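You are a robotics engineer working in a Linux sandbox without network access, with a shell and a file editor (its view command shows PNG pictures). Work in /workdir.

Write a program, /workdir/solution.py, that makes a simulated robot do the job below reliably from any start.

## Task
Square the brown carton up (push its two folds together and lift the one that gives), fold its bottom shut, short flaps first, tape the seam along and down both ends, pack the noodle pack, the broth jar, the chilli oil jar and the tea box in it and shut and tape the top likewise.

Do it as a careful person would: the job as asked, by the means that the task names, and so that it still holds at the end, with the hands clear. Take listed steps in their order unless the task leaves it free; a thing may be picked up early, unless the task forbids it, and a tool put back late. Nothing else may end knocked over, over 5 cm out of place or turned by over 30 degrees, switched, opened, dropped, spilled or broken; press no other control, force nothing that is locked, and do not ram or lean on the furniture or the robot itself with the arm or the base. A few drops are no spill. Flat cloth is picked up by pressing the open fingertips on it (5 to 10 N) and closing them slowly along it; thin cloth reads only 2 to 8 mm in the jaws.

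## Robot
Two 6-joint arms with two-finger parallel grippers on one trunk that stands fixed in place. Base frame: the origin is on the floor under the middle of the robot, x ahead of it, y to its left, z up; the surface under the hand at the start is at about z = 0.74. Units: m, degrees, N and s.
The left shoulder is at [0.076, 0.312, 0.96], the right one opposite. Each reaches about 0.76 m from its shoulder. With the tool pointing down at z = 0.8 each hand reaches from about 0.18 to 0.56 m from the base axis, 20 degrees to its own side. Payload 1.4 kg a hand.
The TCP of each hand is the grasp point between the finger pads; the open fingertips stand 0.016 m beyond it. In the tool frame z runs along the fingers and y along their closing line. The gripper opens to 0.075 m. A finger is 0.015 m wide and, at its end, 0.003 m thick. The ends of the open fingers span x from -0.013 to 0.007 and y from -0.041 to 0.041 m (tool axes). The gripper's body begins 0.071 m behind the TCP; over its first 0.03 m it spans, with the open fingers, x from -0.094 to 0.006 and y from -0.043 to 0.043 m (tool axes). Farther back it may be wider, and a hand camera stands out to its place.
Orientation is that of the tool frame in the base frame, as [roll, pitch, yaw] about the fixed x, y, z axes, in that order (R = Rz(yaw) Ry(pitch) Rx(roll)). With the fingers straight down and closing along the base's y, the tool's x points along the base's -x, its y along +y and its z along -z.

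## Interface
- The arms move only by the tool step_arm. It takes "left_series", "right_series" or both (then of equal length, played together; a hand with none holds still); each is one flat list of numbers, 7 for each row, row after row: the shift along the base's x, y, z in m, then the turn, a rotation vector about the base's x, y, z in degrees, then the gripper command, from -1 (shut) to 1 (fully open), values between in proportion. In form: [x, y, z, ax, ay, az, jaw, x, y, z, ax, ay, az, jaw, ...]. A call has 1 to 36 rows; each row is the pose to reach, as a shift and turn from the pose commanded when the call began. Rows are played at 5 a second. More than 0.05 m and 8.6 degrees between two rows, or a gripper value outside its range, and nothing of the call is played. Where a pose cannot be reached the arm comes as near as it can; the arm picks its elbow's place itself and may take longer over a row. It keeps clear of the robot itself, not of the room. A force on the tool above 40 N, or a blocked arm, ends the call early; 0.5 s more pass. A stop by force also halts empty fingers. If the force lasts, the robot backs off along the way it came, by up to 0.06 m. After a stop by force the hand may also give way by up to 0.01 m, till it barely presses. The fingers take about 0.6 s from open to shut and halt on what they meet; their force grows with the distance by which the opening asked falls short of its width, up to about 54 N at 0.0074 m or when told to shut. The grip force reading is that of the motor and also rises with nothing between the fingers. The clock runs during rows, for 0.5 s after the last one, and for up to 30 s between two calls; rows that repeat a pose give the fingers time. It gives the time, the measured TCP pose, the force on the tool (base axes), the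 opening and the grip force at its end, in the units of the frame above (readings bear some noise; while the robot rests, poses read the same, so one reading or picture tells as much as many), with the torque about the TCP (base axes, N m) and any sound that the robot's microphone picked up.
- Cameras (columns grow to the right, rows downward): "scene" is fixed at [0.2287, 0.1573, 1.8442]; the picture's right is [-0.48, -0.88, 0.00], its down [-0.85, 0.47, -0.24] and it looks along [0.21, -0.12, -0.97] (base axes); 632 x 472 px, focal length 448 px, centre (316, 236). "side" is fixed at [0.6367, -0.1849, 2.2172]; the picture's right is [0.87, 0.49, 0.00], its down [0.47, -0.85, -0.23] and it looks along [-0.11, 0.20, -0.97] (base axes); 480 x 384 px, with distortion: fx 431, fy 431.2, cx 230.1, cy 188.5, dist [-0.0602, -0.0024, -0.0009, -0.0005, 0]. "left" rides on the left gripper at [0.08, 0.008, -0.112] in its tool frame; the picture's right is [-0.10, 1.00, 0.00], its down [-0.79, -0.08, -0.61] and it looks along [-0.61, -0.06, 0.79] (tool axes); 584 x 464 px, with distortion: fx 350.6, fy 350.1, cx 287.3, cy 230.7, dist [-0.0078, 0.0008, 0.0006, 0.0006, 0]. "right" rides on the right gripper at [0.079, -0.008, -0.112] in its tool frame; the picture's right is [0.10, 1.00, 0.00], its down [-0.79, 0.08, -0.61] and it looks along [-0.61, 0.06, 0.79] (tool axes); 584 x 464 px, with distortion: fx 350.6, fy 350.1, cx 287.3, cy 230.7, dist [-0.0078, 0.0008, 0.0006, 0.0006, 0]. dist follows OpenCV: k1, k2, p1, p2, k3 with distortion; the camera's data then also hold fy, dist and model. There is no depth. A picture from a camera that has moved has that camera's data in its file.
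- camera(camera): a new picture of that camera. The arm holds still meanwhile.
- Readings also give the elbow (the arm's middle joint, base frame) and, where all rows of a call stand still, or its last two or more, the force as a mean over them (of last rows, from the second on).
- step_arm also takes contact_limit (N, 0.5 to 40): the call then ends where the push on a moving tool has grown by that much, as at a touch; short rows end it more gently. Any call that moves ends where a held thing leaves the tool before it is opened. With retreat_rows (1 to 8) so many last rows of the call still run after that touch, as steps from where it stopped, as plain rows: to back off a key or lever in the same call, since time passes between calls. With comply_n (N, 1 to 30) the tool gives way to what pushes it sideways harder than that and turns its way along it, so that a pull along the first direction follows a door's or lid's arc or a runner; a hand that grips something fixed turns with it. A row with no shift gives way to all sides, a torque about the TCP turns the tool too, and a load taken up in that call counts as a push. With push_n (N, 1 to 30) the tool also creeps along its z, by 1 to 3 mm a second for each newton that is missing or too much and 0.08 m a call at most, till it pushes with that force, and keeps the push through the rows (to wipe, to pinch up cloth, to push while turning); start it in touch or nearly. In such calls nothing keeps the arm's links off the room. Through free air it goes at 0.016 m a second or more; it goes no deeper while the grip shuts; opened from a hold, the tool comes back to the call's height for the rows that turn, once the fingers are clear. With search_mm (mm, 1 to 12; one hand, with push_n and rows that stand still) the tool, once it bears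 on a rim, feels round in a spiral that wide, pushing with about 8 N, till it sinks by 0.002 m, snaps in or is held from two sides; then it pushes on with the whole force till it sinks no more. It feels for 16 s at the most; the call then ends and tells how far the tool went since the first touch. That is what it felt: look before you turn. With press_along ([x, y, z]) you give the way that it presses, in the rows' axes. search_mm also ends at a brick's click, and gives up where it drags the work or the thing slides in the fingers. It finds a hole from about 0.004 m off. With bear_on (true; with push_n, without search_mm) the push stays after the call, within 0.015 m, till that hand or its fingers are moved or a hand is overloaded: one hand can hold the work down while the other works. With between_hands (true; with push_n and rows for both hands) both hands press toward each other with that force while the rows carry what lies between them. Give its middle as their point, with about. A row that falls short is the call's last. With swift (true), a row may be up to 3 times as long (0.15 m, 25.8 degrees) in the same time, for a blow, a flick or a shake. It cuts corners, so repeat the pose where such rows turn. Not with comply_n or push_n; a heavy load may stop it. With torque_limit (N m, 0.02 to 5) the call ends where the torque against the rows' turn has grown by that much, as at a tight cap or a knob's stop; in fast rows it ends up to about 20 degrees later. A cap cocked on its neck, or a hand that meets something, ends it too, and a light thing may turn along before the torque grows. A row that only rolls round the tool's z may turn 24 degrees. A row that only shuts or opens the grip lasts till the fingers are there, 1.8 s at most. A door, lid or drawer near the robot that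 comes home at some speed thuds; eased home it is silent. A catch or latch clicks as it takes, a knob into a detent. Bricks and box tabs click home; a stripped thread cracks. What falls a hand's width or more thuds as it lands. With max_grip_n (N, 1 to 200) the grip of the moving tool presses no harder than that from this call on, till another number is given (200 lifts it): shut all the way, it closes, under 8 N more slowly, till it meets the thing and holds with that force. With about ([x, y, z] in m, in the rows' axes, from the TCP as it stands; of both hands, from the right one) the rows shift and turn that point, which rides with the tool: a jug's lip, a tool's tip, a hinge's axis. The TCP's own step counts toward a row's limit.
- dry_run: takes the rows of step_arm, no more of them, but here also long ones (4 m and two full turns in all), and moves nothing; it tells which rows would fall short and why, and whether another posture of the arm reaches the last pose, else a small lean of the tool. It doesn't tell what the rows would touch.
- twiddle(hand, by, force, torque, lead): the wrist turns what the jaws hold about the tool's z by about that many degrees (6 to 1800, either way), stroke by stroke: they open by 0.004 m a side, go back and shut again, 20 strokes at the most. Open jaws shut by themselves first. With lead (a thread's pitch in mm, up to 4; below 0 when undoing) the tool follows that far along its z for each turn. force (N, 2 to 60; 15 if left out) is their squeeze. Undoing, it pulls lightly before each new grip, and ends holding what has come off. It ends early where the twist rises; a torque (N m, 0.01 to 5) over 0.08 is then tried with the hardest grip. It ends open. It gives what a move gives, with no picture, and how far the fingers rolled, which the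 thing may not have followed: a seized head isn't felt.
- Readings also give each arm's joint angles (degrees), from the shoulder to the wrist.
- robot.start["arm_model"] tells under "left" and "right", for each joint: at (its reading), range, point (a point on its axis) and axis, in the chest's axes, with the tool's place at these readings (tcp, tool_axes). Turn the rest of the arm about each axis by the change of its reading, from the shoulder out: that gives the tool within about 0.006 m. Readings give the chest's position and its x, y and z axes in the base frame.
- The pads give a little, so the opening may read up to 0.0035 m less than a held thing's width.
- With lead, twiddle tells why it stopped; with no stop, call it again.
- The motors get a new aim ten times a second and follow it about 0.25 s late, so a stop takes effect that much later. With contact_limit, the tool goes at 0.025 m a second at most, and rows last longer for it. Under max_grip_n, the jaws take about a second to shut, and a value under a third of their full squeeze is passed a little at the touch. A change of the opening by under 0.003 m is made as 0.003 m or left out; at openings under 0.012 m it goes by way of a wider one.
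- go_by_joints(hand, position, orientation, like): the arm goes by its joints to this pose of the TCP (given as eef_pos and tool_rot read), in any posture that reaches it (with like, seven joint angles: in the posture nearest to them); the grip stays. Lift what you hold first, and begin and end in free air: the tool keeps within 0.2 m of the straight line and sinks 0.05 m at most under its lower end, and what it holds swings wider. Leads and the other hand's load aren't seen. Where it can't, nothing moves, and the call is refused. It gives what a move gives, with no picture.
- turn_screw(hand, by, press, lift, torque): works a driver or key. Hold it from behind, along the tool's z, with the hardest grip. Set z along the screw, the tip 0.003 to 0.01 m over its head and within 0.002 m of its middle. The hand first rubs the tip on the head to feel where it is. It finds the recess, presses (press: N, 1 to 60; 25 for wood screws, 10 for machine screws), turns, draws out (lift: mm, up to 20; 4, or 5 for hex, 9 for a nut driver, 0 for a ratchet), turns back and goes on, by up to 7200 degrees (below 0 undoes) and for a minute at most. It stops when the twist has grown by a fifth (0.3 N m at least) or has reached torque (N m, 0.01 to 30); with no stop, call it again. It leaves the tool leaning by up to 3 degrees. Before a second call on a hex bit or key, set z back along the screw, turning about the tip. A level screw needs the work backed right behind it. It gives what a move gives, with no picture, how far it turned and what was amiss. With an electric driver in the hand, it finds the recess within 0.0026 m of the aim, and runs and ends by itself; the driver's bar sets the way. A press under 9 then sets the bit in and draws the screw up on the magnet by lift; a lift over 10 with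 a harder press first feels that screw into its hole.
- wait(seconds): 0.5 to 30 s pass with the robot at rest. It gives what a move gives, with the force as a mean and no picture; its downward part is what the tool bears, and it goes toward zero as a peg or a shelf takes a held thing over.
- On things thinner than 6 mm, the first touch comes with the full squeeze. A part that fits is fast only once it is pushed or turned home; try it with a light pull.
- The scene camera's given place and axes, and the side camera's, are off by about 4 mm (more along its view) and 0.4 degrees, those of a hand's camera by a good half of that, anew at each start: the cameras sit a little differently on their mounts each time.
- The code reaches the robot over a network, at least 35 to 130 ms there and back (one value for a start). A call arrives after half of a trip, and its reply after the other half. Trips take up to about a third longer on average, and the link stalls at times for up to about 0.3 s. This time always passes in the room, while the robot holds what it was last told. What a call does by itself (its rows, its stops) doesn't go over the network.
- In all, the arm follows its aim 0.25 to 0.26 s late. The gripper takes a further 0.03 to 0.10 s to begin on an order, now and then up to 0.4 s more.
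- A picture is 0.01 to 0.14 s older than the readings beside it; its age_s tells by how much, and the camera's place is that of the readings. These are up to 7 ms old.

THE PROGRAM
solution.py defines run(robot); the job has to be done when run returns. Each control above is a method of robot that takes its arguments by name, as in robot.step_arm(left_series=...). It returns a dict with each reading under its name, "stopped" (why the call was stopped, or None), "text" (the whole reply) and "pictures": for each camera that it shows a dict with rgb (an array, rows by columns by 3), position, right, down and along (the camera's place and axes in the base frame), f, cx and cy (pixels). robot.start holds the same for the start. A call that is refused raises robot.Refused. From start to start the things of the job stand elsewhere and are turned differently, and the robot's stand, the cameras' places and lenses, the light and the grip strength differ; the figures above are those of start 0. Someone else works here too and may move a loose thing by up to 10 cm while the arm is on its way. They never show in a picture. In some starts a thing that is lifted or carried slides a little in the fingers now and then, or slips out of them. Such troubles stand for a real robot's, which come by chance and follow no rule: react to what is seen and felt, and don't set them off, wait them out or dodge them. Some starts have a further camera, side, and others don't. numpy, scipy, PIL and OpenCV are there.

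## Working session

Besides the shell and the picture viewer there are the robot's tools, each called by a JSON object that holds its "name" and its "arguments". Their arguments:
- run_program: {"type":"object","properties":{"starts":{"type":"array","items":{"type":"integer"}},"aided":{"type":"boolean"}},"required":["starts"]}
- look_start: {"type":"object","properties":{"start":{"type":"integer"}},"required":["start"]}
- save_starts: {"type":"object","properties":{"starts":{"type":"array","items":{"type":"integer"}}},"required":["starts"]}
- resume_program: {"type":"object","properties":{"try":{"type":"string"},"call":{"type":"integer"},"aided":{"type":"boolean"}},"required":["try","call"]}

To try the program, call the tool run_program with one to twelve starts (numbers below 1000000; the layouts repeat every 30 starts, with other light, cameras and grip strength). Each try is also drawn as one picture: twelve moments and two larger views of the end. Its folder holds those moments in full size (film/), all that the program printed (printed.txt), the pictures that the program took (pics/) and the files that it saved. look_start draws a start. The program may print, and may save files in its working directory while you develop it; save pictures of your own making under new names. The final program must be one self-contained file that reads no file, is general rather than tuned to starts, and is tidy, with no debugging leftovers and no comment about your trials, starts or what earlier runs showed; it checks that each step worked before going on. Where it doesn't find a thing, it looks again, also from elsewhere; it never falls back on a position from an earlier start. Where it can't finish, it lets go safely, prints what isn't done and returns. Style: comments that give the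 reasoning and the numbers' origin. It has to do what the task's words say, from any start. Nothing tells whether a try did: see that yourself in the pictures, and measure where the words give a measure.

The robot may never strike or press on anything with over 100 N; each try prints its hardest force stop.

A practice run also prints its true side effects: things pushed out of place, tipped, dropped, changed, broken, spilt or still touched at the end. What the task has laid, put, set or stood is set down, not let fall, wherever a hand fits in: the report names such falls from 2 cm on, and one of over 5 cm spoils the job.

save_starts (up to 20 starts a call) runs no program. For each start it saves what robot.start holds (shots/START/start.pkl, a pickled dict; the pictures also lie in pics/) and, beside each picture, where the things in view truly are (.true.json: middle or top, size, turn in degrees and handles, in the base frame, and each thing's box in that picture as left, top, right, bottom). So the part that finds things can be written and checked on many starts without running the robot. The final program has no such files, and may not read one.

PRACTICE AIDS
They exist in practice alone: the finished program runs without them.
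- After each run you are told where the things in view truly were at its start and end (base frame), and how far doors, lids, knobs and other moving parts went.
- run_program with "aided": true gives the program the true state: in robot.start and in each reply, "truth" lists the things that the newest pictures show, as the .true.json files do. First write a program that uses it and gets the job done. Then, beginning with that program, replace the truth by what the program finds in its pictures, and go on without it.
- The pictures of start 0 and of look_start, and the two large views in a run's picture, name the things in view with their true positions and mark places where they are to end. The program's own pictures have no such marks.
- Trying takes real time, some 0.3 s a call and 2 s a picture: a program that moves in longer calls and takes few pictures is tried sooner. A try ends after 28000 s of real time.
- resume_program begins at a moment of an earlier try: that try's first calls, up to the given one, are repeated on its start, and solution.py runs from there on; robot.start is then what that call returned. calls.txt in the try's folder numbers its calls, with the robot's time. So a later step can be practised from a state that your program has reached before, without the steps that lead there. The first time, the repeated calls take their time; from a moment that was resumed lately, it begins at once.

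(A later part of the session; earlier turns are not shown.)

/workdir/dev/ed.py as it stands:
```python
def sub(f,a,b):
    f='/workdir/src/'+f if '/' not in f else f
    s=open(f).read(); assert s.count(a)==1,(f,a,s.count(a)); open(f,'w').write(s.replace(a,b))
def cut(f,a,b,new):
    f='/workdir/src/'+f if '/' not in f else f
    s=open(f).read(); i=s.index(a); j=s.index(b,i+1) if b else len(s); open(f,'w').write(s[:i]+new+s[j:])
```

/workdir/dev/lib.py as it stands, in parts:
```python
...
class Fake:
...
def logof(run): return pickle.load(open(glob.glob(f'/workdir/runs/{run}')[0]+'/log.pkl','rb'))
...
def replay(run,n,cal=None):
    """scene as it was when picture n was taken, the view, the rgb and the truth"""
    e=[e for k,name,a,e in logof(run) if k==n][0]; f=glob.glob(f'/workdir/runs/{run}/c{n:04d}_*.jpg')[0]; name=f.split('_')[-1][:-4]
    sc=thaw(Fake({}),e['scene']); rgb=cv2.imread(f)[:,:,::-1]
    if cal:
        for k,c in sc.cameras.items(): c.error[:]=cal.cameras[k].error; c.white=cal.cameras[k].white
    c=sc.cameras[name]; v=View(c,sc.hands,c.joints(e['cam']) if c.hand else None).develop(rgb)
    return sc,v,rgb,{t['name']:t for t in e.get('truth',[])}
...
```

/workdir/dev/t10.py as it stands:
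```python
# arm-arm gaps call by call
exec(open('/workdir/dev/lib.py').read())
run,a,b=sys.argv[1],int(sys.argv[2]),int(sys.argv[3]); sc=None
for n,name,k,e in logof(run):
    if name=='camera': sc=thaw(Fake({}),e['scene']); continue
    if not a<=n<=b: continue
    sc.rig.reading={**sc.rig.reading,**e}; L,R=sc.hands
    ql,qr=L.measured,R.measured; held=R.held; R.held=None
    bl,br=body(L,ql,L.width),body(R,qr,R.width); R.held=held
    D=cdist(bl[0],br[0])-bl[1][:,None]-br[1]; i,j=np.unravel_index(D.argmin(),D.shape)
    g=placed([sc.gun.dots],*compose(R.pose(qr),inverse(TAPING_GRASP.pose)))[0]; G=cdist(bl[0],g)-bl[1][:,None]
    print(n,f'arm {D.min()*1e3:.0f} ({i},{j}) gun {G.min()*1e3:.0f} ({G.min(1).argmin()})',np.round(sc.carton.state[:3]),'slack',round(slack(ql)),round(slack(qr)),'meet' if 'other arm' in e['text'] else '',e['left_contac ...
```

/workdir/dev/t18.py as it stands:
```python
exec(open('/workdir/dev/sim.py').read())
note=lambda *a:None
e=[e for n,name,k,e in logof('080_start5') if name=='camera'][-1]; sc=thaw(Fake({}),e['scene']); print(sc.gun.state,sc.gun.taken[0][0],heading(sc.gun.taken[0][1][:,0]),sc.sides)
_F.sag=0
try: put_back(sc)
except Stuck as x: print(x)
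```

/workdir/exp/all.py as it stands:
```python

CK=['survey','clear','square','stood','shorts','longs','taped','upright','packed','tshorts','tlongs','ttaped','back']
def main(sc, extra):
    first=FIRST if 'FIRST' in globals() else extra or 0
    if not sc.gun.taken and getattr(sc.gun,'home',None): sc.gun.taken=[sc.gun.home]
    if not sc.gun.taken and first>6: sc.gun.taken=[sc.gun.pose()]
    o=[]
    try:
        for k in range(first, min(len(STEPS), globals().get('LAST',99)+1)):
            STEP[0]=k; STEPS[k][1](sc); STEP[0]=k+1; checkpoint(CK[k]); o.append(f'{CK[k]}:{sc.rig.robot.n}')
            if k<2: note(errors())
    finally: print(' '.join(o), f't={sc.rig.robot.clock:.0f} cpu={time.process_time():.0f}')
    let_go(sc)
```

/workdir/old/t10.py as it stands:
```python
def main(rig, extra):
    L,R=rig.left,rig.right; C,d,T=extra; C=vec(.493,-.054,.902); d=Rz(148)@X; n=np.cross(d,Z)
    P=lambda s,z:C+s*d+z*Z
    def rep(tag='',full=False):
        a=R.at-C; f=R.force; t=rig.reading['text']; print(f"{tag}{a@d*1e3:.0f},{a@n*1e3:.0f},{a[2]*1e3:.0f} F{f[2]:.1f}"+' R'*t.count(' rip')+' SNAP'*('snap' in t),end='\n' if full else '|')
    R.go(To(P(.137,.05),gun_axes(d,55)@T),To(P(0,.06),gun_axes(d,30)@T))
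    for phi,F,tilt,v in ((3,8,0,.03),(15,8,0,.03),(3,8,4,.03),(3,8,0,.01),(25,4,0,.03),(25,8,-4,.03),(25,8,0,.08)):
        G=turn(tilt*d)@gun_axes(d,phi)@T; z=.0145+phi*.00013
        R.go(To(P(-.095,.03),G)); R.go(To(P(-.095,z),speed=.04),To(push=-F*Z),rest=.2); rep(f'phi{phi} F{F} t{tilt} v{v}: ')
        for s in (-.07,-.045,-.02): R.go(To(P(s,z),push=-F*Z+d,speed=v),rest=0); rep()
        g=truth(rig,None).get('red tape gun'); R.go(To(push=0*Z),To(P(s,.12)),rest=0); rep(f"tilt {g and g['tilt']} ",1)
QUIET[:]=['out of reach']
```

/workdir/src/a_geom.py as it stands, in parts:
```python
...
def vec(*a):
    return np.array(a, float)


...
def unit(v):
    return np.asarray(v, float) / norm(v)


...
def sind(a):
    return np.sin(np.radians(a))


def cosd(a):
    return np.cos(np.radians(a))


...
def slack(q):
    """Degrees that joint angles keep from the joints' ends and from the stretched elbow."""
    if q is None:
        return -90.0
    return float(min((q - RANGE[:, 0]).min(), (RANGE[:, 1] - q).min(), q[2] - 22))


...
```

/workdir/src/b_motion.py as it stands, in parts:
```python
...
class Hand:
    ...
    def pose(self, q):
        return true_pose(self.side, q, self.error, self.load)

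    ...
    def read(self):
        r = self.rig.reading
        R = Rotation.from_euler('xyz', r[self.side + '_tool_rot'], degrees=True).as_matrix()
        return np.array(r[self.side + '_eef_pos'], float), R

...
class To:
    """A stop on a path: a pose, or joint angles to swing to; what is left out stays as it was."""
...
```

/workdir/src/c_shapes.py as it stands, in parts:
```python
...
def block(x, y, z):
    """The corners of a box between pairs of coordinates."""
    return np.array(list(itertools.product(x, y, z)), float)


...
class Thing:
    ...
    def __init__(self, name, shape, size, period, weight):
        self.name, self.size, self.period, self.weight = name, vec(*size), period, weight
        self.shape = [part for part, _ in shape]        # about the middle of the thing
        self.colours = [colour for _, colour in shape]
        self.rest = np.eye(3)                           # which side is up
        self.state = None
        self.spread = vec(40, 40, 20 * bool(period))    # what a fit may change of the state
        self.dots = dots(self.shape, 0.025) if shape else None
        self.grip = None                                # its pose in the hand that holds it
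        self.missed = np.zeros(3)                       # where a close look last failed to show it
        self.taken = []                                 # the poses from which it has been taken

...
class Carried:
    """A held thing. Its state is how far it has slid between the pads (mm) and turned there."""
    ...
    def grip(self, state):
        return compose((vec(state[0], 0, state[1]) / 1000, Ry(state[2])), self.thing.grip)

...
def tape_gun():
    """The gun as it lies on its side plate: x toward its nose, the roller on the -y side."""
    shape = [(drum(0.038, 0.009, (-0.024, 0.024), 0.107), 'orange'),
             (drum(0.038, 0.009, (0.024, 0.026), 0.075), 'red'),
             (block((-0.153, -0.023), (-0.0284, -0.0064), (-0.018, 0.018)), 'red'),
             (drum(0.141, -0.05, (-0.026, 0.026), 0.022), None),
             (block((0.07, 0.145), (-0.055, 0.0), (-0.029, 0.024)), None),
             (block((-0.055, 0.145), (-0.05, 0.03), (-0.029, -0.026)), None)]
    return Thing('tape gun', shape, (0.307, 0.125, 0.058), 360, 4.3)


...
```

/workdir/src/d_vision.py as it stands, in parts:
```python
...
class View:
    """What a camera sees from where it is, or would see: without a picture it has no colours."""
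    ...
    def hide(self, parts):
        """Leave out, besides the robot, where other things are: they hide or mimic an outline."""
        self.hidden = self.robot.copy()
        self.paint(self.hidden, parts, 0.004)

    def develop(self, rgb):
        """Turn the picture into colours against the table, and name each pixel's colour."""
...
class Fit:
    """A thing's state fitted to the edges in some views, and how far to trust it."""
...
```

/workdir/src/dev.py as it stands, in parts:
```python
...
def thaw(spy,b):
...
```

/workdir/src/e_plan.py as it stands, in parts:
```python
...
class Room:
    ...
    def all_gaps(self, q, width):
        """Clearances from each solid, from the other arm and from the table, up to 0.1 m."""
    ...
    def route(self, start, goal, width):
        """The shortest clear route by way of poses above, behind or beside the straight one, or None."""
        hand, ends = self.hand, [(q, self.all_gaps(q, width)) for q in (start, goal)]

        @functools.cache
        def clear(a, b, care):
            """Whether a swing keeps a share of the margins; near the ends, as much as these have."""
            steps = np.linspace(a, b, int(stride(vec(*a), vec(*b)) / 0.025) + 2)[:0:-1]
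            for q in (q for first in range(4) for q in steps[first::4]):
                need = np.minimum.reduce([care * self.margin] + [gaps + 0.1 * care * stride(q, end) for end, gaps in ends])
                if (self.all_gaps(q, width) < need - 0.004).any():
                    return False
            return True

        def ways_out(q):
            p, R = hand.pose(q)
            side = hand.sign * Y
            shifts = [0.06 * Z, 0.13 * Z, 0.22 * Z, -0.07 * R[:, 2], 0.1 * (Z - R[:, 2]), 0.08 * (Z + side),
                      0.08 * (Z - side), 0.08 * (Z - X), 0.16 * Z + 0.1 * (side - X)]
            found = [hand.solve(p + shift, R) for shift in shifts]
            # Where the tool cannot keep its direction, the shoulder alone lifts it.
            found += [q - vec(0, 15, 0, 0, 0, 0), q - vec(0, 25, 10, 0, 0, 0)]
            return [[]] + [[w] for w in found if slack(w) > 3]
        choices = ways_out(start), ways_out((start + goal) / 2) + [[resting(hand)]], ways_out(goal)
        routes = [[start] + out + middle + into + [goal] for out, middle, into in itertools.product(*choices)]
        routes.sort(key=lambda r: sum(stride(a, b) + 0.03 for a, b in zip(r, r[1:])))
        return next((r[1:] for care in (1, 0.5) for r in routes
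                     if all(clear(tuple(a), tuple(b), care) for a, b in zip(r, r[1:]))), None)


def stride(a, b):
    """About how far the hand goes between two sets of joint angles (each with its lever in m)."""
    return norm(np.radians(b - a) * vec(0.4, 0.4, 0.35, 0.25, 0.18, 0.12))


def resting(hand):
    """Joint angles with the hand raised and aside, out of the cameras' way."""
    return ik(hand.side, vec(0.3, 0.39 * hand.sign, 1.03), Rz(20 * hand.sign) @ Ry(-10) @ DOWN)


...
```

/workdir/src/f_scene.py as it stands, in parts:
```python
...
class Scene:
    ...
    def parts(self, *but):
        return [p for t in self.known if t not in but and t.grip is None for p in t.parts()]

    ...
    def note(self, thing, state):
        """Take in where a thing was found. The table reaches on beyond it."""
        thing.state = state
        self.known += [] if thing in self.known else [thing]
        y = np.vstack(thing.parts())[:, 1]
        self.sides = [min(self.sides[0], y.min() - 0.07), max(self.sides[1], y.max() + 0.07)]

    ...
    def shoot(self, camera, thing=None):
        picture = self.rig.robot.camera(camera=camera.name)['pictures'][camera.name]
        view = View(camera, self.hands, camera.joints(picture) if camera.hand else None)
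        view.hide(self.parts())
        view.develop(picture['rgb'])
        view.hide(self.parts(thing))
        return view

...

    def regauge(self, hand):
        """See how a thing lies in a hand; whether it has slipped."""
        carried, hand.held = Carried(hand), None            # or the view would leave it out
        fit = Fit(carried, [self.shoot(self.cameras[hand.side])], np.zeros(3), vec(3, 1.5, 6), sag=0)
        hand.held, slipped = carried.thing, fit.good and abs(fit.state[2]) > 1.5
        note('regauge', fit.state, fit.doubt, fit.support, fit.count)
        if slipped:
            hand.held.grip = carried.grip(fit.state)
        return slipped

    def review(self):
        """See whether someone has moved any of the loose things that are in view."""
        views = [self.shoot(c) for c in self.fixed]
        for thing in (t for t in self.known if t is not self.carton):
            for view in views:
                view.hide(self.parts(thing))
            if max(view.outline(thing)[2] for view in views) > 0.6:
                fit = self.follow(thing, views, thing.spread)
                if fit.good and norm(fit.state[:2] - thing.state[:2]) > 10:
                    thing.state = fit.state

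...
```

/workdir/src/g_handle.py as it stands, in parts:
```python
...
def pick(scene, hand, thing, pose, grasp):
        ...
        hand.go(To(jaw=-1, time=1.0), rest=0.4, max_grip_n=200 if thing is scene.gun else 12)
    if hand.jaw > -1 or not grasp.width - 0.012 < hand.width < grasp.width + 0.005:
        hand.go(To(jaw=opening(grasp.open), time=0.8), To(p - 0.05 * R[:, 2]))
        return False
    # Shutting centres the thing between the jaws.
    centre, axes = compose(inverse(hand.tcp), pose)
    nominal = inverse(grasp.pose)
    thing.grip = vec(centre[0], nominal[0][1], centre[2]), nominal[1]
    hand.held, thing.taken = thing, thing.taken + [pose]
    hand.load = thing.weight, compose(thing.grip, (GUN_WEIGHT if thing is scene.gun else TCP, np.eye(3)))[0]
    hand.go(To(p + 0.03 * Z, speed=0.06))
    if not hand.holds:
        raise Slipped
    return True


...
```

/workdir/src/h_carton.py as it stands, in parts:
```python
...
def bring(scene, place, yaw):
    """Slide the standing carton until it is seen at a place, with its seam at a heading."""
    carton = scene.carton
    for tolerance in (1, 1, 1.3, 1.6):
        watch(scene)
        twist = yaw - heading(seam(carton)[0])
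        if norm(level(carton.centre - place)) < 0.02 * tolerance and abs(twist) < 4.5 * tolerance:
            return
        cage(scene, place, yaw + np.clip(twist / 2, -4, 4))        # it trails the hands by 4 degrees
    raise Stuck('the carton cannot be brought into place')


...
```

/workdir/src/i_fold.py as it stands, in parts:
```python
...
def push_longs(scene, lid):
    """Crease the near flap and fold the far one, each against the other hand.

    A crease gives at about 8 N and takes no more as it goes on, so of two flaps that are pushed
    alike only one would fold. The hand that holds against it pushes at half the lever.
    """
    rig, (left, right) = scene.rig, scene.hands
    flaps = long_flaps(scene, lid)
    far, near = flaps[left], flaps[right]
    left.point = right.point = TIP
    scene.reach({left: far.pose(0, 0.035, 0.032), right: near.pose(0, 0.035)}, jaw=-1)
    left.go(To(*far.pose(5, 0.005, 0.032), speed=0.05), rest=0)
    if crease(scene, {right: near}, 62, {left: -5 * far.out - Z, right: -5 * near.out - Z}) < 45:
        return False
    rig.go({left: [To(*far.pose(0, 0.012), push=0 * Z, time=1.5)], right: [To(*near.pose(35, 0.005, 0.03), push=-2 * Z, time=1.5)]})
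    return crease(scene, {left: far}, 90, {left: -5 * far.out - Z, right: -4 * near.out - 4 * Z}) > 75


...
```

```bash
cd /workdir && python3 - <<'E'
exec(open('dev/ed.py').read())
cut('e_plan.py',"        choices = ways_out(start)","def stride",'''
        def shortest(middles, care):
            routes = [[start] + a + b + c + [goal] for a, b, c in itertools.product(outs, middles, ins)]
            routes.sort(key=lambda r: sum(stride(a, b) + 0.03 for a, b in zip(r, r[1:])))
            return next((r[1:] for r in routes if all(clear(tuple(a), tuple(b), care) for a, b in zip(r, r[1:]))), None)

        def scattered():
            tried = (start + goal) / 2 + np.random.default_rng(0).normal(size=(600, 6)) * (20 + abs(goal - start) / 4)
            return [[q] for q in tried if slack(q) > 3 and (self.all_gaps(q, width) > self.margin).all()][:60]
        outs, near, ins = ways_out(start), ways_out((start + goal) / 2) + [[resting(hand)]], ways_out(goal)
        return shortest(near, 1) or shortest(near, 0.5) or shortest(scattered(), 0.5)


''')
sub('e_plan.py',"0.08 * (Z - side), 0.08 * (Z - X),","0.08 * (Z - side), 0.1 * Z - 0.18 * side, 0.08 * (Z - X),")
sub('e_plan.py',"by way of poses above, behind or beside the straight one, or None","by way of poses near the straight one, else by scattered ones, or None")
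E
sed -i 's/^try: put_back(sc)/try: t0=time.time(); put_back(sc); print("ok",sc.gun.state,time.time()-t0)/' dev/t18.py; python3 dev/t18.py; grep -n "def ways_out" -A9 src/e_plan.py | cut -c1-160
```

```text
[ 419.291 -462.417 -169.475] [ 0.655 -0.328  0.769] -12.594082929914002 [-0.55, 0.55]
ok [ 654.647 -327.672  -12.594] 1.4776663780212402
88:        def ways_out(q):
89-            p, R = hand.pose(q)
90-            side = hand.sign * Y
91-            shifts = [0.06 * Z, 0.13 * Z, 0.22 * Z, -0.07 * R[:, 2], 0.1 * (Z - R[:, 2]), 0.08 * (Z + side),
92-                      0.08 * (Z - side), 0.1 * Z - 0.18 * side, 0.08 * (Z - X), 0.16 * Z + 0.1 * (side - X)]
93-            found = [hand.solve(p + shift, R) for shift in shifts]
94-            # Where the tool cannot keep its direction, the shoulder alone lifts it.
95-            found += [q - vec(0, 15, 0, 0, 0, 0), q - vec(0, 25, 10, 0, 0, 0)]
96-            return [[]] + [[w] for w in found if slack(w) > 3]
97-
```

```bash
cd /workdir && python3 dev/t10.py 080_start1 222 240 | cut -c1-100;  python3 dev/t10.py 080_start3 160 172 | cut -c1-100; cat > dev/t19.py <<'E'
# regauge against truth
exec(open('/workdir/dev/lib.py').read())
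D=[]
for rn in sys.argv[1:]:
    L=logof(rn)
    for i,(n,name,k,e) in enumerate(L):
        if name!='camera' or k['camera']!='right': continue
        sc=thaw(Fake({}),e['scene']); 
        if sc.gun.grip is None or sc.right.width>.03: continue
        sc.right.held=None; sc,v,rgb,T=replay(rn,n); sc.right.held=sc.gun; c=Carried(sc.right); sc.right.held=None
        v=View(v.camera,sc.hands,v.q); v.develop(rgb); v.hide(sc.parts())
        g=T['red tape gun']; p,G=c.pose(np.zeros(3)); d=G.T@unit(vec(*g['centre'])-g['handles'][0])
        D.append((rn,n,c,v,np.degrees(np.arcsin(d[2])),sc,rgb))
def test(tag,spread=vec(3,1.5,6)):
    F=[Fit(c,[v],np.zeros(3),spread,0) for _,_,c,v,*_ in D]; E=[f.state[2]-d[4] for f,d in zip(F,D)]
    print(tag,np.round(E,1),f'mean {np.mean(E):.1f} sd {np.std(E):.1f}','dx',np.round([f.state[0] for f in F]),'sup',np.round(np.mean([f.support for f in F]),2))
print(np.round([d[4] for d in D],1)); test('now')
def ring(r,z,n,c=(.038,.009)): return np.array([[c[0]+r*cosd(a),c[1]+r*sind(a),h] for a in np.arange(n)*360/n for h in z])
for r in (.0525,.053,.0535,.054,.0545):
  for front in (None,-.021,-.025):
    for d in D: d[2].shape=[ring(r,(-.024,.024),48)]+([block((-0.153,front),(-0.0284,-0.0064),(-0.018,0.018))] if front else []); d[2].colours=['orange','red'][:len(d[2].shape)]
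    test(f'{r} {front}')
E
python3 dev/t19.py 079_start3 080_start1 080_start2 080_start3 080_start5
```

```text
222 arm 93 (17,35) gun 60 (115) [480. -40. -26.] slack 49 57  [9.1, 0.5, -1.1]
223 arm 82 (17,35) gun 49 (115) [480. -40. -26.] slack 49 52  [7.3, 1.0, -2.7]
224 arm 127 (59,47) gun 97 (59) [480. -40. -26.] slack 42 55  [-11.6, 3.1, -2.9]
225 arm 128 (59,47) gun 98 (59) [480. -40. -26.] slack 42 55  [-10.9, 3.0, -3.5]
226 arm 105 (59,149) gun 73 (123) [480. -40. -26.] slack 46 55  [11.4, 1.8, 2.5]
227 arm 92 (59,149) gun 58 (123) [480. -40. -26.] slack 50 55  [13.3, 2.1, 2.8]
228 arm 86 (59,149) gun 53 (123) [480. -40. -26.] slack 50 55  [10.2, 5.4, 3.0]
229 arm 81 (123,47) gun 47 (123) [480. -40. -26.] slack 51 55  [12.4, 3.7, 5.2]
230 arm 70 (123,47) gun 34 (115) [480. -40. -26.] slack 52 55  [11.3, 3.1, 5.3]
231 arm 51 (158,47) gun 18 (115) [480. -40. -26.] slack 53 55  [11.3, 2.0, 6.5]
232 arm 30 (152,47) gun 3 (100) [480. -40. -26.] slack 55 54  [4.3, 4.7, 8.3]
233 arm 24 (152,47) gun 6 (101) [480. -40. -26.] slack 57 54 meet [2.9, 5.4, 10.3]
234 arm 24 (152,47) gun 6 (101) [480. -40. -26.] slack 57 54 meet [1.3, 5.3, 10.6]
235 arm 26 (158,149) gun 4 (27) [480. -40. -26.] slack 57 54  [-2.1, 2.7, 1.3]
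236 arm 29 (151,138) gun 7 (31) [480. -40. -26.] slack 66 50  [5.3, -5.3, 9.5]
237 arm 26 (151,138) gun 6 (31) [480. -40. -26.] slack 66 50  [4.8, -4.0, 8.6]
238 arm 1 (55,131) gun 7 (98) [480. -40. -26.] slack 66 50  [5.3, -2.5, 8.8]
239 arm 25 (55,147) gun 12 (19) [480. -40. -26.] slack 66 50  [4.6, -3.2, 10.7]
240 arm 25 (55,147) gun 24 (19) [480. -40. -26.] slack 66 48  [5.2, -2.9, 9.0]
160 arm 111 (59,47) gun 80 (94) [480. -40. -26.] slack 50 52  [10.5, 2.9, 3.3]
161 arm 102 (59,47) gun 72 (123) [480. -40. -26.] slack 53 52  [10.2, 2.7, 3.4]
162 arm 95 (59,149) gun 64 (123) [480. -40. -26.] slack 53 53  [11.4, 4.6, 4.8]
163 arm 87 (59,149) gun 52 (123) [480. -40. -26.] slack 55 52  [10.9, 3.3, 4.8]
164 arm 74 (123,47) gun 37 (115) [480. -40. -26.] slack 57 52  [9.2, 0.8, 5.7]
165 arm 58 (158,47) gun 21 (115) [480. -40. -26.] slack 58 52  [7.1, 2.4, 6.4]
166 arm 41 (158,47) gun 3 (101) [480. -40. -26.] slack 60 52  [2.1, 3.1, 6.9]
167 arm 29 (152,47) gun 7 (101) [480. -40. -26.] slack 61 52  [3.3, 3.3, 7.6]
168 arm 28 (152,149) gun 5 (101) [480. -40. -26.] slack 61 52 meet [3.7, 2.4, 10.0]
169 arm 30 (152,149) gun 6 (31) [480. -40. -26.] slack 62 51  [1.3, -0.5, 2.0]
170 arm 37 (55,131) gun 9 (55) [480. -40. -26.] slack 67 51  [6.8, -2.6, 9.7]
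171 arm 35 (151,148) gun 10 (55) [480. -40. -26.] slack 67 51  [6.2, -3.2, 9.6]
172 arm 16 (55,138) gun 12 (126) [480. -40. -26.] slack 67 52  [7.0, -2.4, 10.1]
[-4.6 -5.5 -5.4  0.9 -1.5 -0.1 -0.  -0.4 -2.1  0.  -0. ]
now [ 0.8  1.   0.8 -4.  -2.8 -0.9 -0.2 -3.  -3.1 -3.1 -2.4] mean -1.5 sd 1.8 dx [ 1.  1.  1. -3.  1. -0. -1. -2.  3. -3. -3.] sup 0.84
0.0525 None [-0.7  1.3  1.1 -1.3 -1.5  1.7  2.8 -0.7 -2.7  0.2 -0.3] mean -0.0 sd 1.5 dx [-1.  0.  0. -3.  0. -0. -1. -2.  2. -3. -3.] sup 0.94
0.0525 -0.021 [-0.4  1.2  1.2 -1.8 -2.9  2.1  2.5 -2.2 -2.  -0.4 -1. ] mean -0.3 sd 1.7 dx [-1.  0.  0. -3. -0. -0. -1. -3.  2. -3. -3.] sup 0.84
0.0525 -0.025 [ 3.7  0.9  0.1 -0.9 -0.5  1.1  1.8 -0.2 -1.3  0.3  0.8] mean 0.5 sd 1.3 dx [ 1. -0. -0. -3.  1. -0. -1. -2.  2. -3. -3.] sup 0.87
0.053 None [-0.7  1.2  1.  -2.1 -2.5  0.9  2.  -0.6 -3.1 -1.  -0.9] mean -0.5 sd 1.6 dx [-0.  1.  1. -3.  0. -0. -0. -2.  2. -3. -3.] sup 0.95
0.053 -0.021 [-0.9  0.9  0.7 -2.2 -3.7  1.2  2.  -2.6 -3.  -2.1 -2.2] mean -1.1 sd 1.9 dx [-0.  1.  1. -3.  0. -0. -1. -2.  2. -3. -3.] sup 0.83
0.053 -0.025 [ 3.2  1.7  1.8 -1.7 -0.5  0.4  1.  -0.5 -2.5 -0.4 -0.6] mean 0.2 sd 1.6 dx [ 1.  1.  1. -3.  1. -0. -1. -2.  3. -3. -3.] sup 0.86
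0.0535 None [-0.8  1.   0.9 -2.9 -3.6  0.2  1.3 -1.7 -3.4 -2.2 -1.9] mean -1.2 sd 1.7 dx [ 0.  1.  1. -3.  1.  0. -0. -2.  3. -3. -3.] sup 0.94
0.0535 -0.021 [-1.1  0.9  0.6 -3.5 -4.5  0.6  0.9 -3.8 -3.4 -2.9 -2.3] mean -1.7 sd 2.0 dx [ 0.  1.  1. -3.  0.  0. -0. -2.  3. -3. -3.] sup 0.83
0.0535 -0.025 [ 3.   1.1  1.  -2.6 -1.  -0.4  0.4 -1.3 -2.6 -1.6 -0.7] mean -0.4 sd 1.6 dx [ 1.  1.  1. -3.  1.  0. -1. -2.  3. -3. -2.] sup 0.86
0.054 None [-0.8  0.9  0.7 -3.9 -4.6 -0.6  0.6 -2.9 -3.8 -3.4 -2.7] mean -1.9 sd 2.0 dx [ 1.  2.  2. -3.  1.  0. -0. -2.  3. -3. -2.] sup 0.94
0.054 -0.021 [-0.9 -0.1 -0.3 -4.2 -5.3 -0.4  0.5 -3.4 -4.  -3.3 -3.6] mean -2.3 sd 1.9 dx [ 1.  2.  2. -3.  0.  0. -0. -2.  3. -3. -3.] sup 0.82
0.054 -0.025 [ 1.9  1.   0.8 -3.4 -2.1 -1.3 -0.4 -2.3 -3.5 -2.2 -1.7] mean -1.2 sd 1.7 dx [ 2.  2.  2. -2.  1.  0. -0. -1.  3. -3. -2.] sup 0.85
0.0545 None [-1.   0.7  0.5 -4.9 -5.4 -1.5 -0.1 -4.  -4.1 -4.4 -3.6] mean -2.5 sd 2.2 dx [ 1.  2.  2. -2.  1.  1.  0. -1.  4. -3. -2.] sup 0.93
0.0545 -0.021 [-1.  -0.2 -0.4 -5.2 -6.1 -1.1 -0.3 -4.8 -4.3 -4.9 -4.8] mean -3.0 sd 2.3 dx [ 1.  2.  2. -2.  1.  1. -0. -2.  4. -3. -3.] sup 0.81
0.0545 -0.025 [-0.6  0.9  0.7 -4.1 -3.  -1.8 -1.5 -2.8 -3.7 -3.3 -2.4] mean -2.0 sd 1.6 dx [ 1.  2.  2. -2.  2.  0. -0. -1.  4. -3. -2.] sup 0.84
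```

```bash
cd /workdir && python3 - <<'E'
exec(open('dev/ed.py').read())
cut('f_scene.py',"    def regauge","    def review",'''    def gauge(self, hand):
        """How far a thing seems to be from its known grip, to the hand's own camera; None if unsure."""
        carried, hand.held = Carried(hand), None            # or the view would leave it out
        fit = Fit(carried, [self.shoot(self.cameras[hand.side])], np.zeros(3), vec(3, 1.5, 6), sag=0)
        hand.held = carried.thing
        note('gauge', fit.state, fit.support, fit.count)
        return fit.state if fit.good else None

    def regauge(self, hand):
        """Whether a thing has slipped since it was gripped; against that look, the camera's errors cancel."""
        before, now = hand.held.gauged, self.gauge(hand)
        if before is None or now is None or abs(now[2] - before[2]) < 1.5:
            return False
        hand.held.grip = Carried(hand).grip(now - before)
        return True

''')
sub('c_shapes.py',"        self.missed =","        self.gauged = None                              # how it seemed to lie there at first\n        self.missed =")
sub('g_handle.py',"    hand.held, thing.taken = thing, thing.taken + [pose]\n","    hand.held, thing.taken = thing, thing.taken + [pose]\n    thing.gauged = scene.gauge(hand) if thing is scene.gun else None\n")
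sub('c_shapes.py',"block((-0.153, -0.023), (-0.0284","block((-0.153, -0.025), (-0.0284")
sub('c_shapes.py',"(-0.024, 0.024), 0.107), 'orange')","(-0.024, 0.024), 0.106), 'orange')")
sub('i_fold.py',"To(*near.pose(35, 0.005, 0.03), push=-2 * Z, time=1.5)","To(near.pose(35, 0.005, 0.03)[0], near.axes(0), push=-2 * Z, time=1.5)")
sub('h_carton.py',"np.clip(twist / 2, -4, 4))        # it trails the hands by 4 degrees","np.clip(twist / 2, -2, 2))        # it trails the hands by 0 to 4 degrees")
E
for s in 1 2 3 5; do grep -E "^\([0-9]*\) (bottom up|upright) \[4[789]" runs/080_start$s/notes.txt | cut -d, -f3 | uniq | tr '\n' ' '; echo; done; ./mk all.py
```

```text
 -31  -26  -27 
 -31  -22  -29  -28  -30  -31 
 -28  -26  -29 
 -29  -24  -31  -32  -31  -29  -28 
```

{"name": "run_program", "arguments": {"starts": [14,20,22,28], "aided": true}}

```text
start 14: the program ran to its end; ended at 504 s after 240 calls; force stops 0; side effects: none; picture: runs/081_start14/film.png
truly, at the start (base frame, m): noodle pack middle [0.52, 0.389, 0.761], turned -94.0 degrees; brown carton inside top [0.544, 0.147, 0.813], turned 155.0 degrees; broth jar middle [0.472, -0.12, 0.773], turned 109.0 degrees; chilli oil jar middle [0.657, -0.098, 0.769], turned -44.0 degrees; tea box middle [0.62, 0.395, 0.77], turned 103.0 degrees; brown carton right bottom flap middle [0.396, 0.256, 0.744], turned to -0.0 degrees (shut 90.0, open 0.0); brown carton back bottom flap middle [0.434, 0.243, 0.751], turned to 0.0 degrees (shut 90.0, open 0.0); brown carton right wall middle [0.363, 0.186, 0.744], turned to 2.0 degrees (shut 90.0, open 0.0); brown carton back wall middle [0.4, 0.169, 0.751], turned to 178.0 degrees (shut 90.0, open 0.0)
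truly, at the end (base frame, m): brown carton middle [0.283, -0.023, 0.856], turned -7.0 degrees; noodle pack middle [0.292, 0.431, 0.761], turned -80.0 degrees; brown carton inside top [0.292, 0.048, 0.896], turned -7.0 degrees; broth jar middle [0.29, -0.439, 0.773], turned -161.0 degrees; chilli oil jar middle [0.374, -0.445, 0.769], turned -163.0 degrees; tea box middle [0.62, 0.395, 0.77], turned 103.0 degrees; brown carton right bottom flap middle [0.455, -0.004, 0.934], turned to 1.4 degrees (shut 90.0, open 0.0); brown carton right wall middle [0.456, -0.005, 0.856], turned to 34.1 degrees (shut 90.0, open 0.0); brown carton front bottom flap middle [0.283, -0.023, 0.938], turned to 0.8 degrees (shut 90.0, open 0.0); brown carton back bottom flap middle [0.408, 0.045, 0.938], turned to -1.9 degrees (shut 90.0, open 0.0); brown carton left bottom flap middle [0.236, 0.026, 0.934], turned to 0.4 degrees (shut 90.0, open 0.0); brown carton back wall middle [0.408, 0.044, 0.856], turned to 145.9 degrees (shut 90.0, open 0.0); brown carton right top flap middle [0.456, -0.005, 0.779], turned to -0.1 degrees (shut 90.0, open 0.0); brown carton left wall middle [0.236, 0.026, 0.856], turned to 34.1 degrees (shut 90.0, open 0.0); brown carton back top flap middle [0.408, 0.044, 0.775], turned to 0.2 degrees (shut 90.0, open 0.0); brown carton left top flap middle [0.236, 0.025, 0.779], turned to 0.4 degrees (shut 90.0, open 0.0)
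truly, parts that move: brown carton right bottom flap turns from 90 (shut) to 0 (open) degrees: -0 at the start, -0.1 to 6 on the way, 1.4 at the end; brown carton back bottom flap turns from 90 (shut) to 0 (open) degrees: 0 at the start, -16.2 to 0.6 on the way, -1.9 at the end; brown carton right wall turns from 90 (shut) to 0 (open) degrees: 2 at the start, 2 to 135 on the way, 34.1 at the end; brown carton back wall turns from 90 (shut) to 0 (open) degrees: 178 at the start, 45 to 178 on the way, 145.9 at the end; brown carton back top flap turns from 90 (shut) to 0 (open) degrees: 0 at the start, -10.5 to 0.6 on the way, 0.2 at the end; brown carton front bottom flap turns from 90 (shut) to 0 (open) degrees: 0 at the start, -1.3 to 0.8 on the way, 0.8 at the end; brown carton left bottom flap turns from 90 (shut) to 0 (open) degrees: 0 at the start, 0 to 6 on the way, 0.4 at the end; brown carton left wall turns from 90 (shut) to 0 (open) degrees: 2 at the start, 2 to 135 on the way, 34.1 at the end
survey:47 clear:84 square:139 stood:147 t=503 cpu=64
(240) Stuck('not found: carton') fold_shorts:2207 look:2114 watch:2674 watch:1837 find:1434

start 20: the program ran to its end; ended at 974 s after 491 calls; force stops 0; side effects: kit tea is still touched; picture: runs/081_start20/film.png
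truly, at the start (base frame, m): noodle pack middle [0.454, 0.402, 0.761], turned 144.0 degrees; brown carton inside top [0.502, 0.088, 0.813], turned -152.0 degrees; broth jar middle [0.583, -0.096, 0.773], turned 6.0 degrees; chilli oil jar middle [0.469, -0.208, 0.769], turned 135.0 degrees; tea box middle [0.598, 0.322, 0.77], turned -61.0 degrees; brown carton back bottom flap middle [0.359, 0.059, 0.751], turned to 0.0 degrees (shut 90.0, open 0.0); brown carton right bottom flap middle [0.325, 0.037, 0.744], turned to -0.0 degrees (shut 90.0, open 0.0); brown carton back wall middle [0.397, -0.013, 0.751], turned to 178.0 degrees (shut 90.0, open 0.0); brown carton front bottom flap middle [0.482, 0.125, 0.742], turned to 0.0 degrees (shut 90.0, open 0.0); brown carton left bottom flap middle [0.52, 0.14, 0.748], turned to 0.0 degrees (shut 90.0, open 0.0); brown carton back top flap middle [0.435, -0.085, 0.751], turned to 0.0 degrees (shut 90.0, open 0.0); brown carton right top flap middle [0.398, -0.1, 0.744], turned to -0.0 degrees (shut 90.0, open 0.0); brown carton left wall middle [0.556, 0.072, 0.748], turned to 2.0 degrees (shut 90.0, open 0.0); brown carton front top flap middle [0.559, -0.019, 0.742], turned to 0.0 degrees (shut 90.0, open 0.0); brown carton left top flap middle [0.592, 0.003, 0.748], turned to 0.0 degrees (shut 90.0, open 0.0)
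truly, at the end (base frame, m): brown carton middle [0.415, 0.003, 0.787], turned -89.0 degrees; noodle pack middle [0.364, 0.018, 0.769], turned -91.0 degrees; broth jar middle [0.341, -0.081, 0.781], turned 151.0 degrees; chilli oil jar middle [0.303, -0.019, 0.776], turned 145.0 degrees; tea box middle [0.318, 0.297, 0.795], turned -88.0 degrees; brown carton left wall middle [0.341, 0.114, 0.787], turned to 91.0 degrees (shut 90.0, open 0.0); brown carton left top flap middle [0.341, 0.114, 0.865], turned to 1.1 degrees (shut 90.0, open 0.0); red tape gun middle [0.41, -0.45, 0.769], turned -180.0 degrees; brown carton back wall middle [0.272, 0.002, 0.787], turned to 89.0 degrees (shut 90.0, open 0.0); brown carton back bottom flap middle [0.307, 0.003, 0.742], turned to 90.5 degrees (shut 90.0, open 0.0); brown carton back top flap middle [0.272, 0.002, 0.869], turned to -0.2 degrees (shut 90.0, open 0.0); brown carton front bottom flap middle [0.38, 0.002, 0.742], turned to 90.5 degrees (shut 90.0, open 0.0); brown carton front top flap middle [0.415, 0.003, 0.869], turned to 1.2 degrees (shut 90.0, open 0.0); brown carton right top flap middle [0.346, -0.109, 0.865], turned to -0.1 degrees (shut 90.0, open 0.0); brown carton right wall middle [0.346, -0.109, 0.787], turned to 91.0 degrees (shut 90.0, open 0.0); brown carton right bottom flap middle [0.346, -0.074, 0.747], turned to 91.8 degrees (shut 90.0, open 0.0)
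truly, parts that move: brown carton back bottom flap turns from 90 (shut) to 0 (open) degrees: 0 at the start, -15.7 to 90.9 on the way, 90.5 at the end; brown carton right bottom flap turns from 90 (shut) to 0 (open) degrees: -0 at the start, -0 to 163.6 on the way, 91.8 at the end; brown carton back wall turns from 90 (shut) to 0 (open) degrees: 178 at the start, 45 to 178 on the way, 89 at the end; brown carton front bottom flap turns from 90 (shut) to 0 (open) degrees: 0 at the start, -0.1 to 90.8 on the way, 90.5 at the end; brown carton left bottom flap turns from 90 (shut) to 0 (open) degrees: 0 at the start, 0 to 162.2 on the way, 92 at the end; brown carton back top flap turns from 90 (shut) to 0 (open) degrees: 0 at the start, -2.1 to 6.9 on the way, -0.2 at the end; brown carton right top flap turns from 90 (shut) to 0 (open) degrees: -0 at the start, -0.1 to -0 on the way, -0.1 at the end; brown carton left wall turns from 90 (shut) to 0 (open) degrees: 2 at the start, 2 to 135 on the way, 91 at the end
  (490) STOP stopped in row 11 (left hand): the arm was blocked; the commanded pose is now the measured one
survey:49 clear:107 square:150 stood:158 shorts:187 longs:230 taped:295 upright:356 t=974 cpu=52
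(491) Stuck('something is in the way of an arm') pack:2536 retrying:1709 step:2526 take:1742 carry_out:1724 put_down:1691 reach:1302 travel:1298
slack 0l:2 454r:-90

start 22: the program ran to its end; ended at 1291 s after 715 calls; force stops 0; side effects: none; picture: runs/081_start22/film.png
truly, at the start (base frame, m): noodle pack middle [0.42, 0.301, 0.761], turned -169.0 degrees; brown carton inside top [0.432, 0.059, 0.813], turned 147.0 degrees; broth jar middle [0.491, -0.178, 0.773], turned -169.0 degrees; chilli oil jar middle [0.578, -0.185, 0.769], turned 158.0 degrees; tea box middle [0.46, 0.21, 0.77], turned 11.0 degrees; brown carton back bottom flap middle [0.338, 0.17, 0.751], turned to 0.0 degrees (shut 90.0, open 0.0); brown carton back wall middle [0.293, 0.102, 0.751], turned to 178.0 degrees (shut 90.0, open 0.0); brown carton front bottom flap middle [0.455, 0.094, 0.742], turned to 0.0 degrees (shut 90.0, open 0.0); brown carton back top flap middle [0.249, 0.034, 0.751], turned to 0.0 degrees (shut 90.0, open 0.0); brown carton left bottom flap middle [0.486, 0.068, 0.748], turned to 0.0 degrees (shut 90.0, open 0.0); brown carton left wall middle [0.444, 0.004, 0.748], turned to 2.0 degrees (shut 90.0, open 0.0); brown carton front top flap middle [0.366, -0.043, 0.742], turned to 0.0 degrees (shut 90.0, open 0.0); brown carton left top flap middle [0.401, -0.061, 0.748], turned to 0.0 degrees (shut 90.0, open 0.0); red tape gun middle [0.502, -0.317, 0.769], turned -10.0 degrees; carton leaflet middle [0.772, 0.116, 0.873], turned -101.0 degrees
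truly, at the end (base frame, m): brown carton middle [0.52, 0.026, 0.787], turned -30.0 degrees; red tape gun middle [0.508, -0.318, 0.769], turned -9.0 degrees; brown carton back wall middle [0.443, -0.095, 0.787], turned to 87.9 degrees (shut 90.0, open 0.0); brown carton back top flap middle [0.461, -0.065, 0.833], turned to 90.3 degrees (shut 90.0, open 0.0)
truly, parts that move: brown carton back bottom flap turns from 90 (shut) to 0 (open) degrees: 0 at the start, -15.4 to 90.9 on the way, 90 at the end; brown carton back wall turns from 90 (shut) to 0 (open) degrees: 178 at the start, 45 to 178 on the way, 87.9 at the end; brown carton front bottom flap turns from 90 (shut) to 0 (open) degrees: 0 at the start, 0 to 90.6 on the way, 90 at the end; brown carton back top flap turns from 90 (shut) to 0 (open) degrees: 0 at the start, -1.5 to 90.3 on the way, 90.3 at the end; brown carton left bottom flap turns from 90 (shut) to 0 (open) degrees: 0 at the start, 0 to 163 on the way, 89.7 at the end; brown carton left wall turns from 90 (shut) to 0 (open) degrees: 2 at the start, 2 to 135 on the way, 92.1 at the end; brown carton front top flap turns from 90 (shut) to 0 (open) degrees: 0 at the start, -0.2 to 90.4 on the way, 90.3 at the end; brown carton left top flap turns from 90 (shut) to 0 (open) degrees: 0 at the start, 0 to 105.8 on the way, 90 at the end
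survey:50 clear:116 square:172 stood:180 shorts:208 longs:269 taped:333 upright:384 packed:550 tshorts:565 tlongs:616 ttaped:668 back:713 t=1287 cpu=60
slack 98r:0 210l:1 628r:1 664r:2

start 28: the program ran to its end; ended at 1243 s after 724 calls; force stops 0; side effects: none; picture: runs/081_start28/film.png
truly, at the start (base frame, m): noodle pack middle [0.497, 0.446, 0.761], turned 63.0 degrees; brown carton inside top [0.484, 0.146, 0.813], turned 165.0 degrees; broth jar middle [0.688, -0.145, 0.773], turned -163.0 degrees; chilli oil jar middle [0.721, -0.06, 0.769], turned 75.0 degrees; tea box middle [0.615, 0.413, 0.77], turned -171.0 degrees; red tape gun middle [0.529, -0.328, 0.769], turned 28.0 degrees; brown carton right bottom flap middle [0.321, 0.23, 0.744], turned to -0.0 degrees (shut 90.0, open 0.0); brown carton back bottom flap middle [0.361, 0.223, 0.751], turned to 0.0 degrees (shut 90.0, open 0.0); brown carton back wall middle [0.339, 0.145, 0.751], turned to 178.0 degrees (shut 90.0, open 0.0)
truly, at the end (base frame, m): brown carton middle [0.386, -0.063, 0.856], turned -28.0 degrees; noodle pack middle [0.497, 0.446, 0.761], turned 63.0 degrees; brown carton inside top [0.42, 0.001, 0.896], turned -28.0 degrees; broth jar middle [0.596, -0.336, 0.773], turned 168.0 degrees; chilli oil jar middle [0.721, -0.06, 0.769], turned 75.0 degrees; tea box middle [0.615, 0.413, 0.77], turned -171.0 degrees; red tape gun middle [0.355, -0.37, 0.769], turned -108.0 degrees; brown carton front bottom flap middle [0.393, -0.05, 0.935], turned to 23.2 degrees (shut 90.0, open 0.0); brown carton back bottom flap middle [0.458, 0.06, 0.938], turned to 1.8 degrees (shut 90.0, open 0.0); brown carton left wall middle [0.324, 0.052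, 0.856], turned to 87.2 degrees (shut 90.0, open 0.0); brown carton left bottom flap middle [0.354, 0.034, 0.893], turned to 98.5 degrees (shut 90.0, open 0.0); brown carton back wall middle [0.459, 0.061, 0.856], turned to 92.8 degrees (shut 90.0, open 0.0); brown carton left top flap middle [0.324, 0.052, 0.779], turned to 0.6 degrees (shut 90.0, open 0.0); brown carton front top flap middle [0.386, -0.062, 0.775], turned to 1.0 degrees (shut 90.0, open 0.0); brown carton right bottom flap middle [0.491, -0.035, 0.893], turned to 98.2 degrees (shut 90.0, open 0.0); brown carton right wall middle [0.521, -0.053, 0.856], turned to 87.2 degrees (shut 90.0, open 0.0)
truly, parts that move: brown carton right bottom flap turns from 90 (shut) to 0 (open) degrees: -0 at the start, -0 to 162.8 on the way, 98.2 at the end; brown carton back bottom flap turns from 90 (shut) to 0 (open) degrees: 0 at the start, -15.8 to 14 on the way, 1.8 at the end; brown carton back wall turns from 90 (shut) to 0 (open) degrees: 178 at the start, 45 to 178 on the way, 92.8 at the end; brown carton front bottom flap turns from 90 (shut) to 0 (open) degrees: 0 at the start, 0 to 52.4 on the way, 23.2 at the end; brown carton left bottom flap turns from 90 (shut) to 0 (open) degrees: 0 at the start, 0 to 162.2 on the way, 98.5 at the end; brown carton back top flap turns from 90 (shut) to 0 (open) degrees: 0 at the start, -0.6 to 1.3 on the way, -0.1 at the end; brown carton left wall turns from 90 (shut) to 0 (open) degrees: 2 at the start, 2 to 135 on the way, 87.2 at the end; brown carton front top flap turns from 90 (shut) to 0 (open) degrees: 0 at the start, 0 to 1.7 on the way, 1 at the end
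survey:46 clear:76 square:128 stood:136 shorts:164 longs:221 t=1242 cpu=161
(724) Stuck('the tape gun cannot be handled') tape:2426 retrying:1717
slack 166l:1 223r:-2 398r:-90
```

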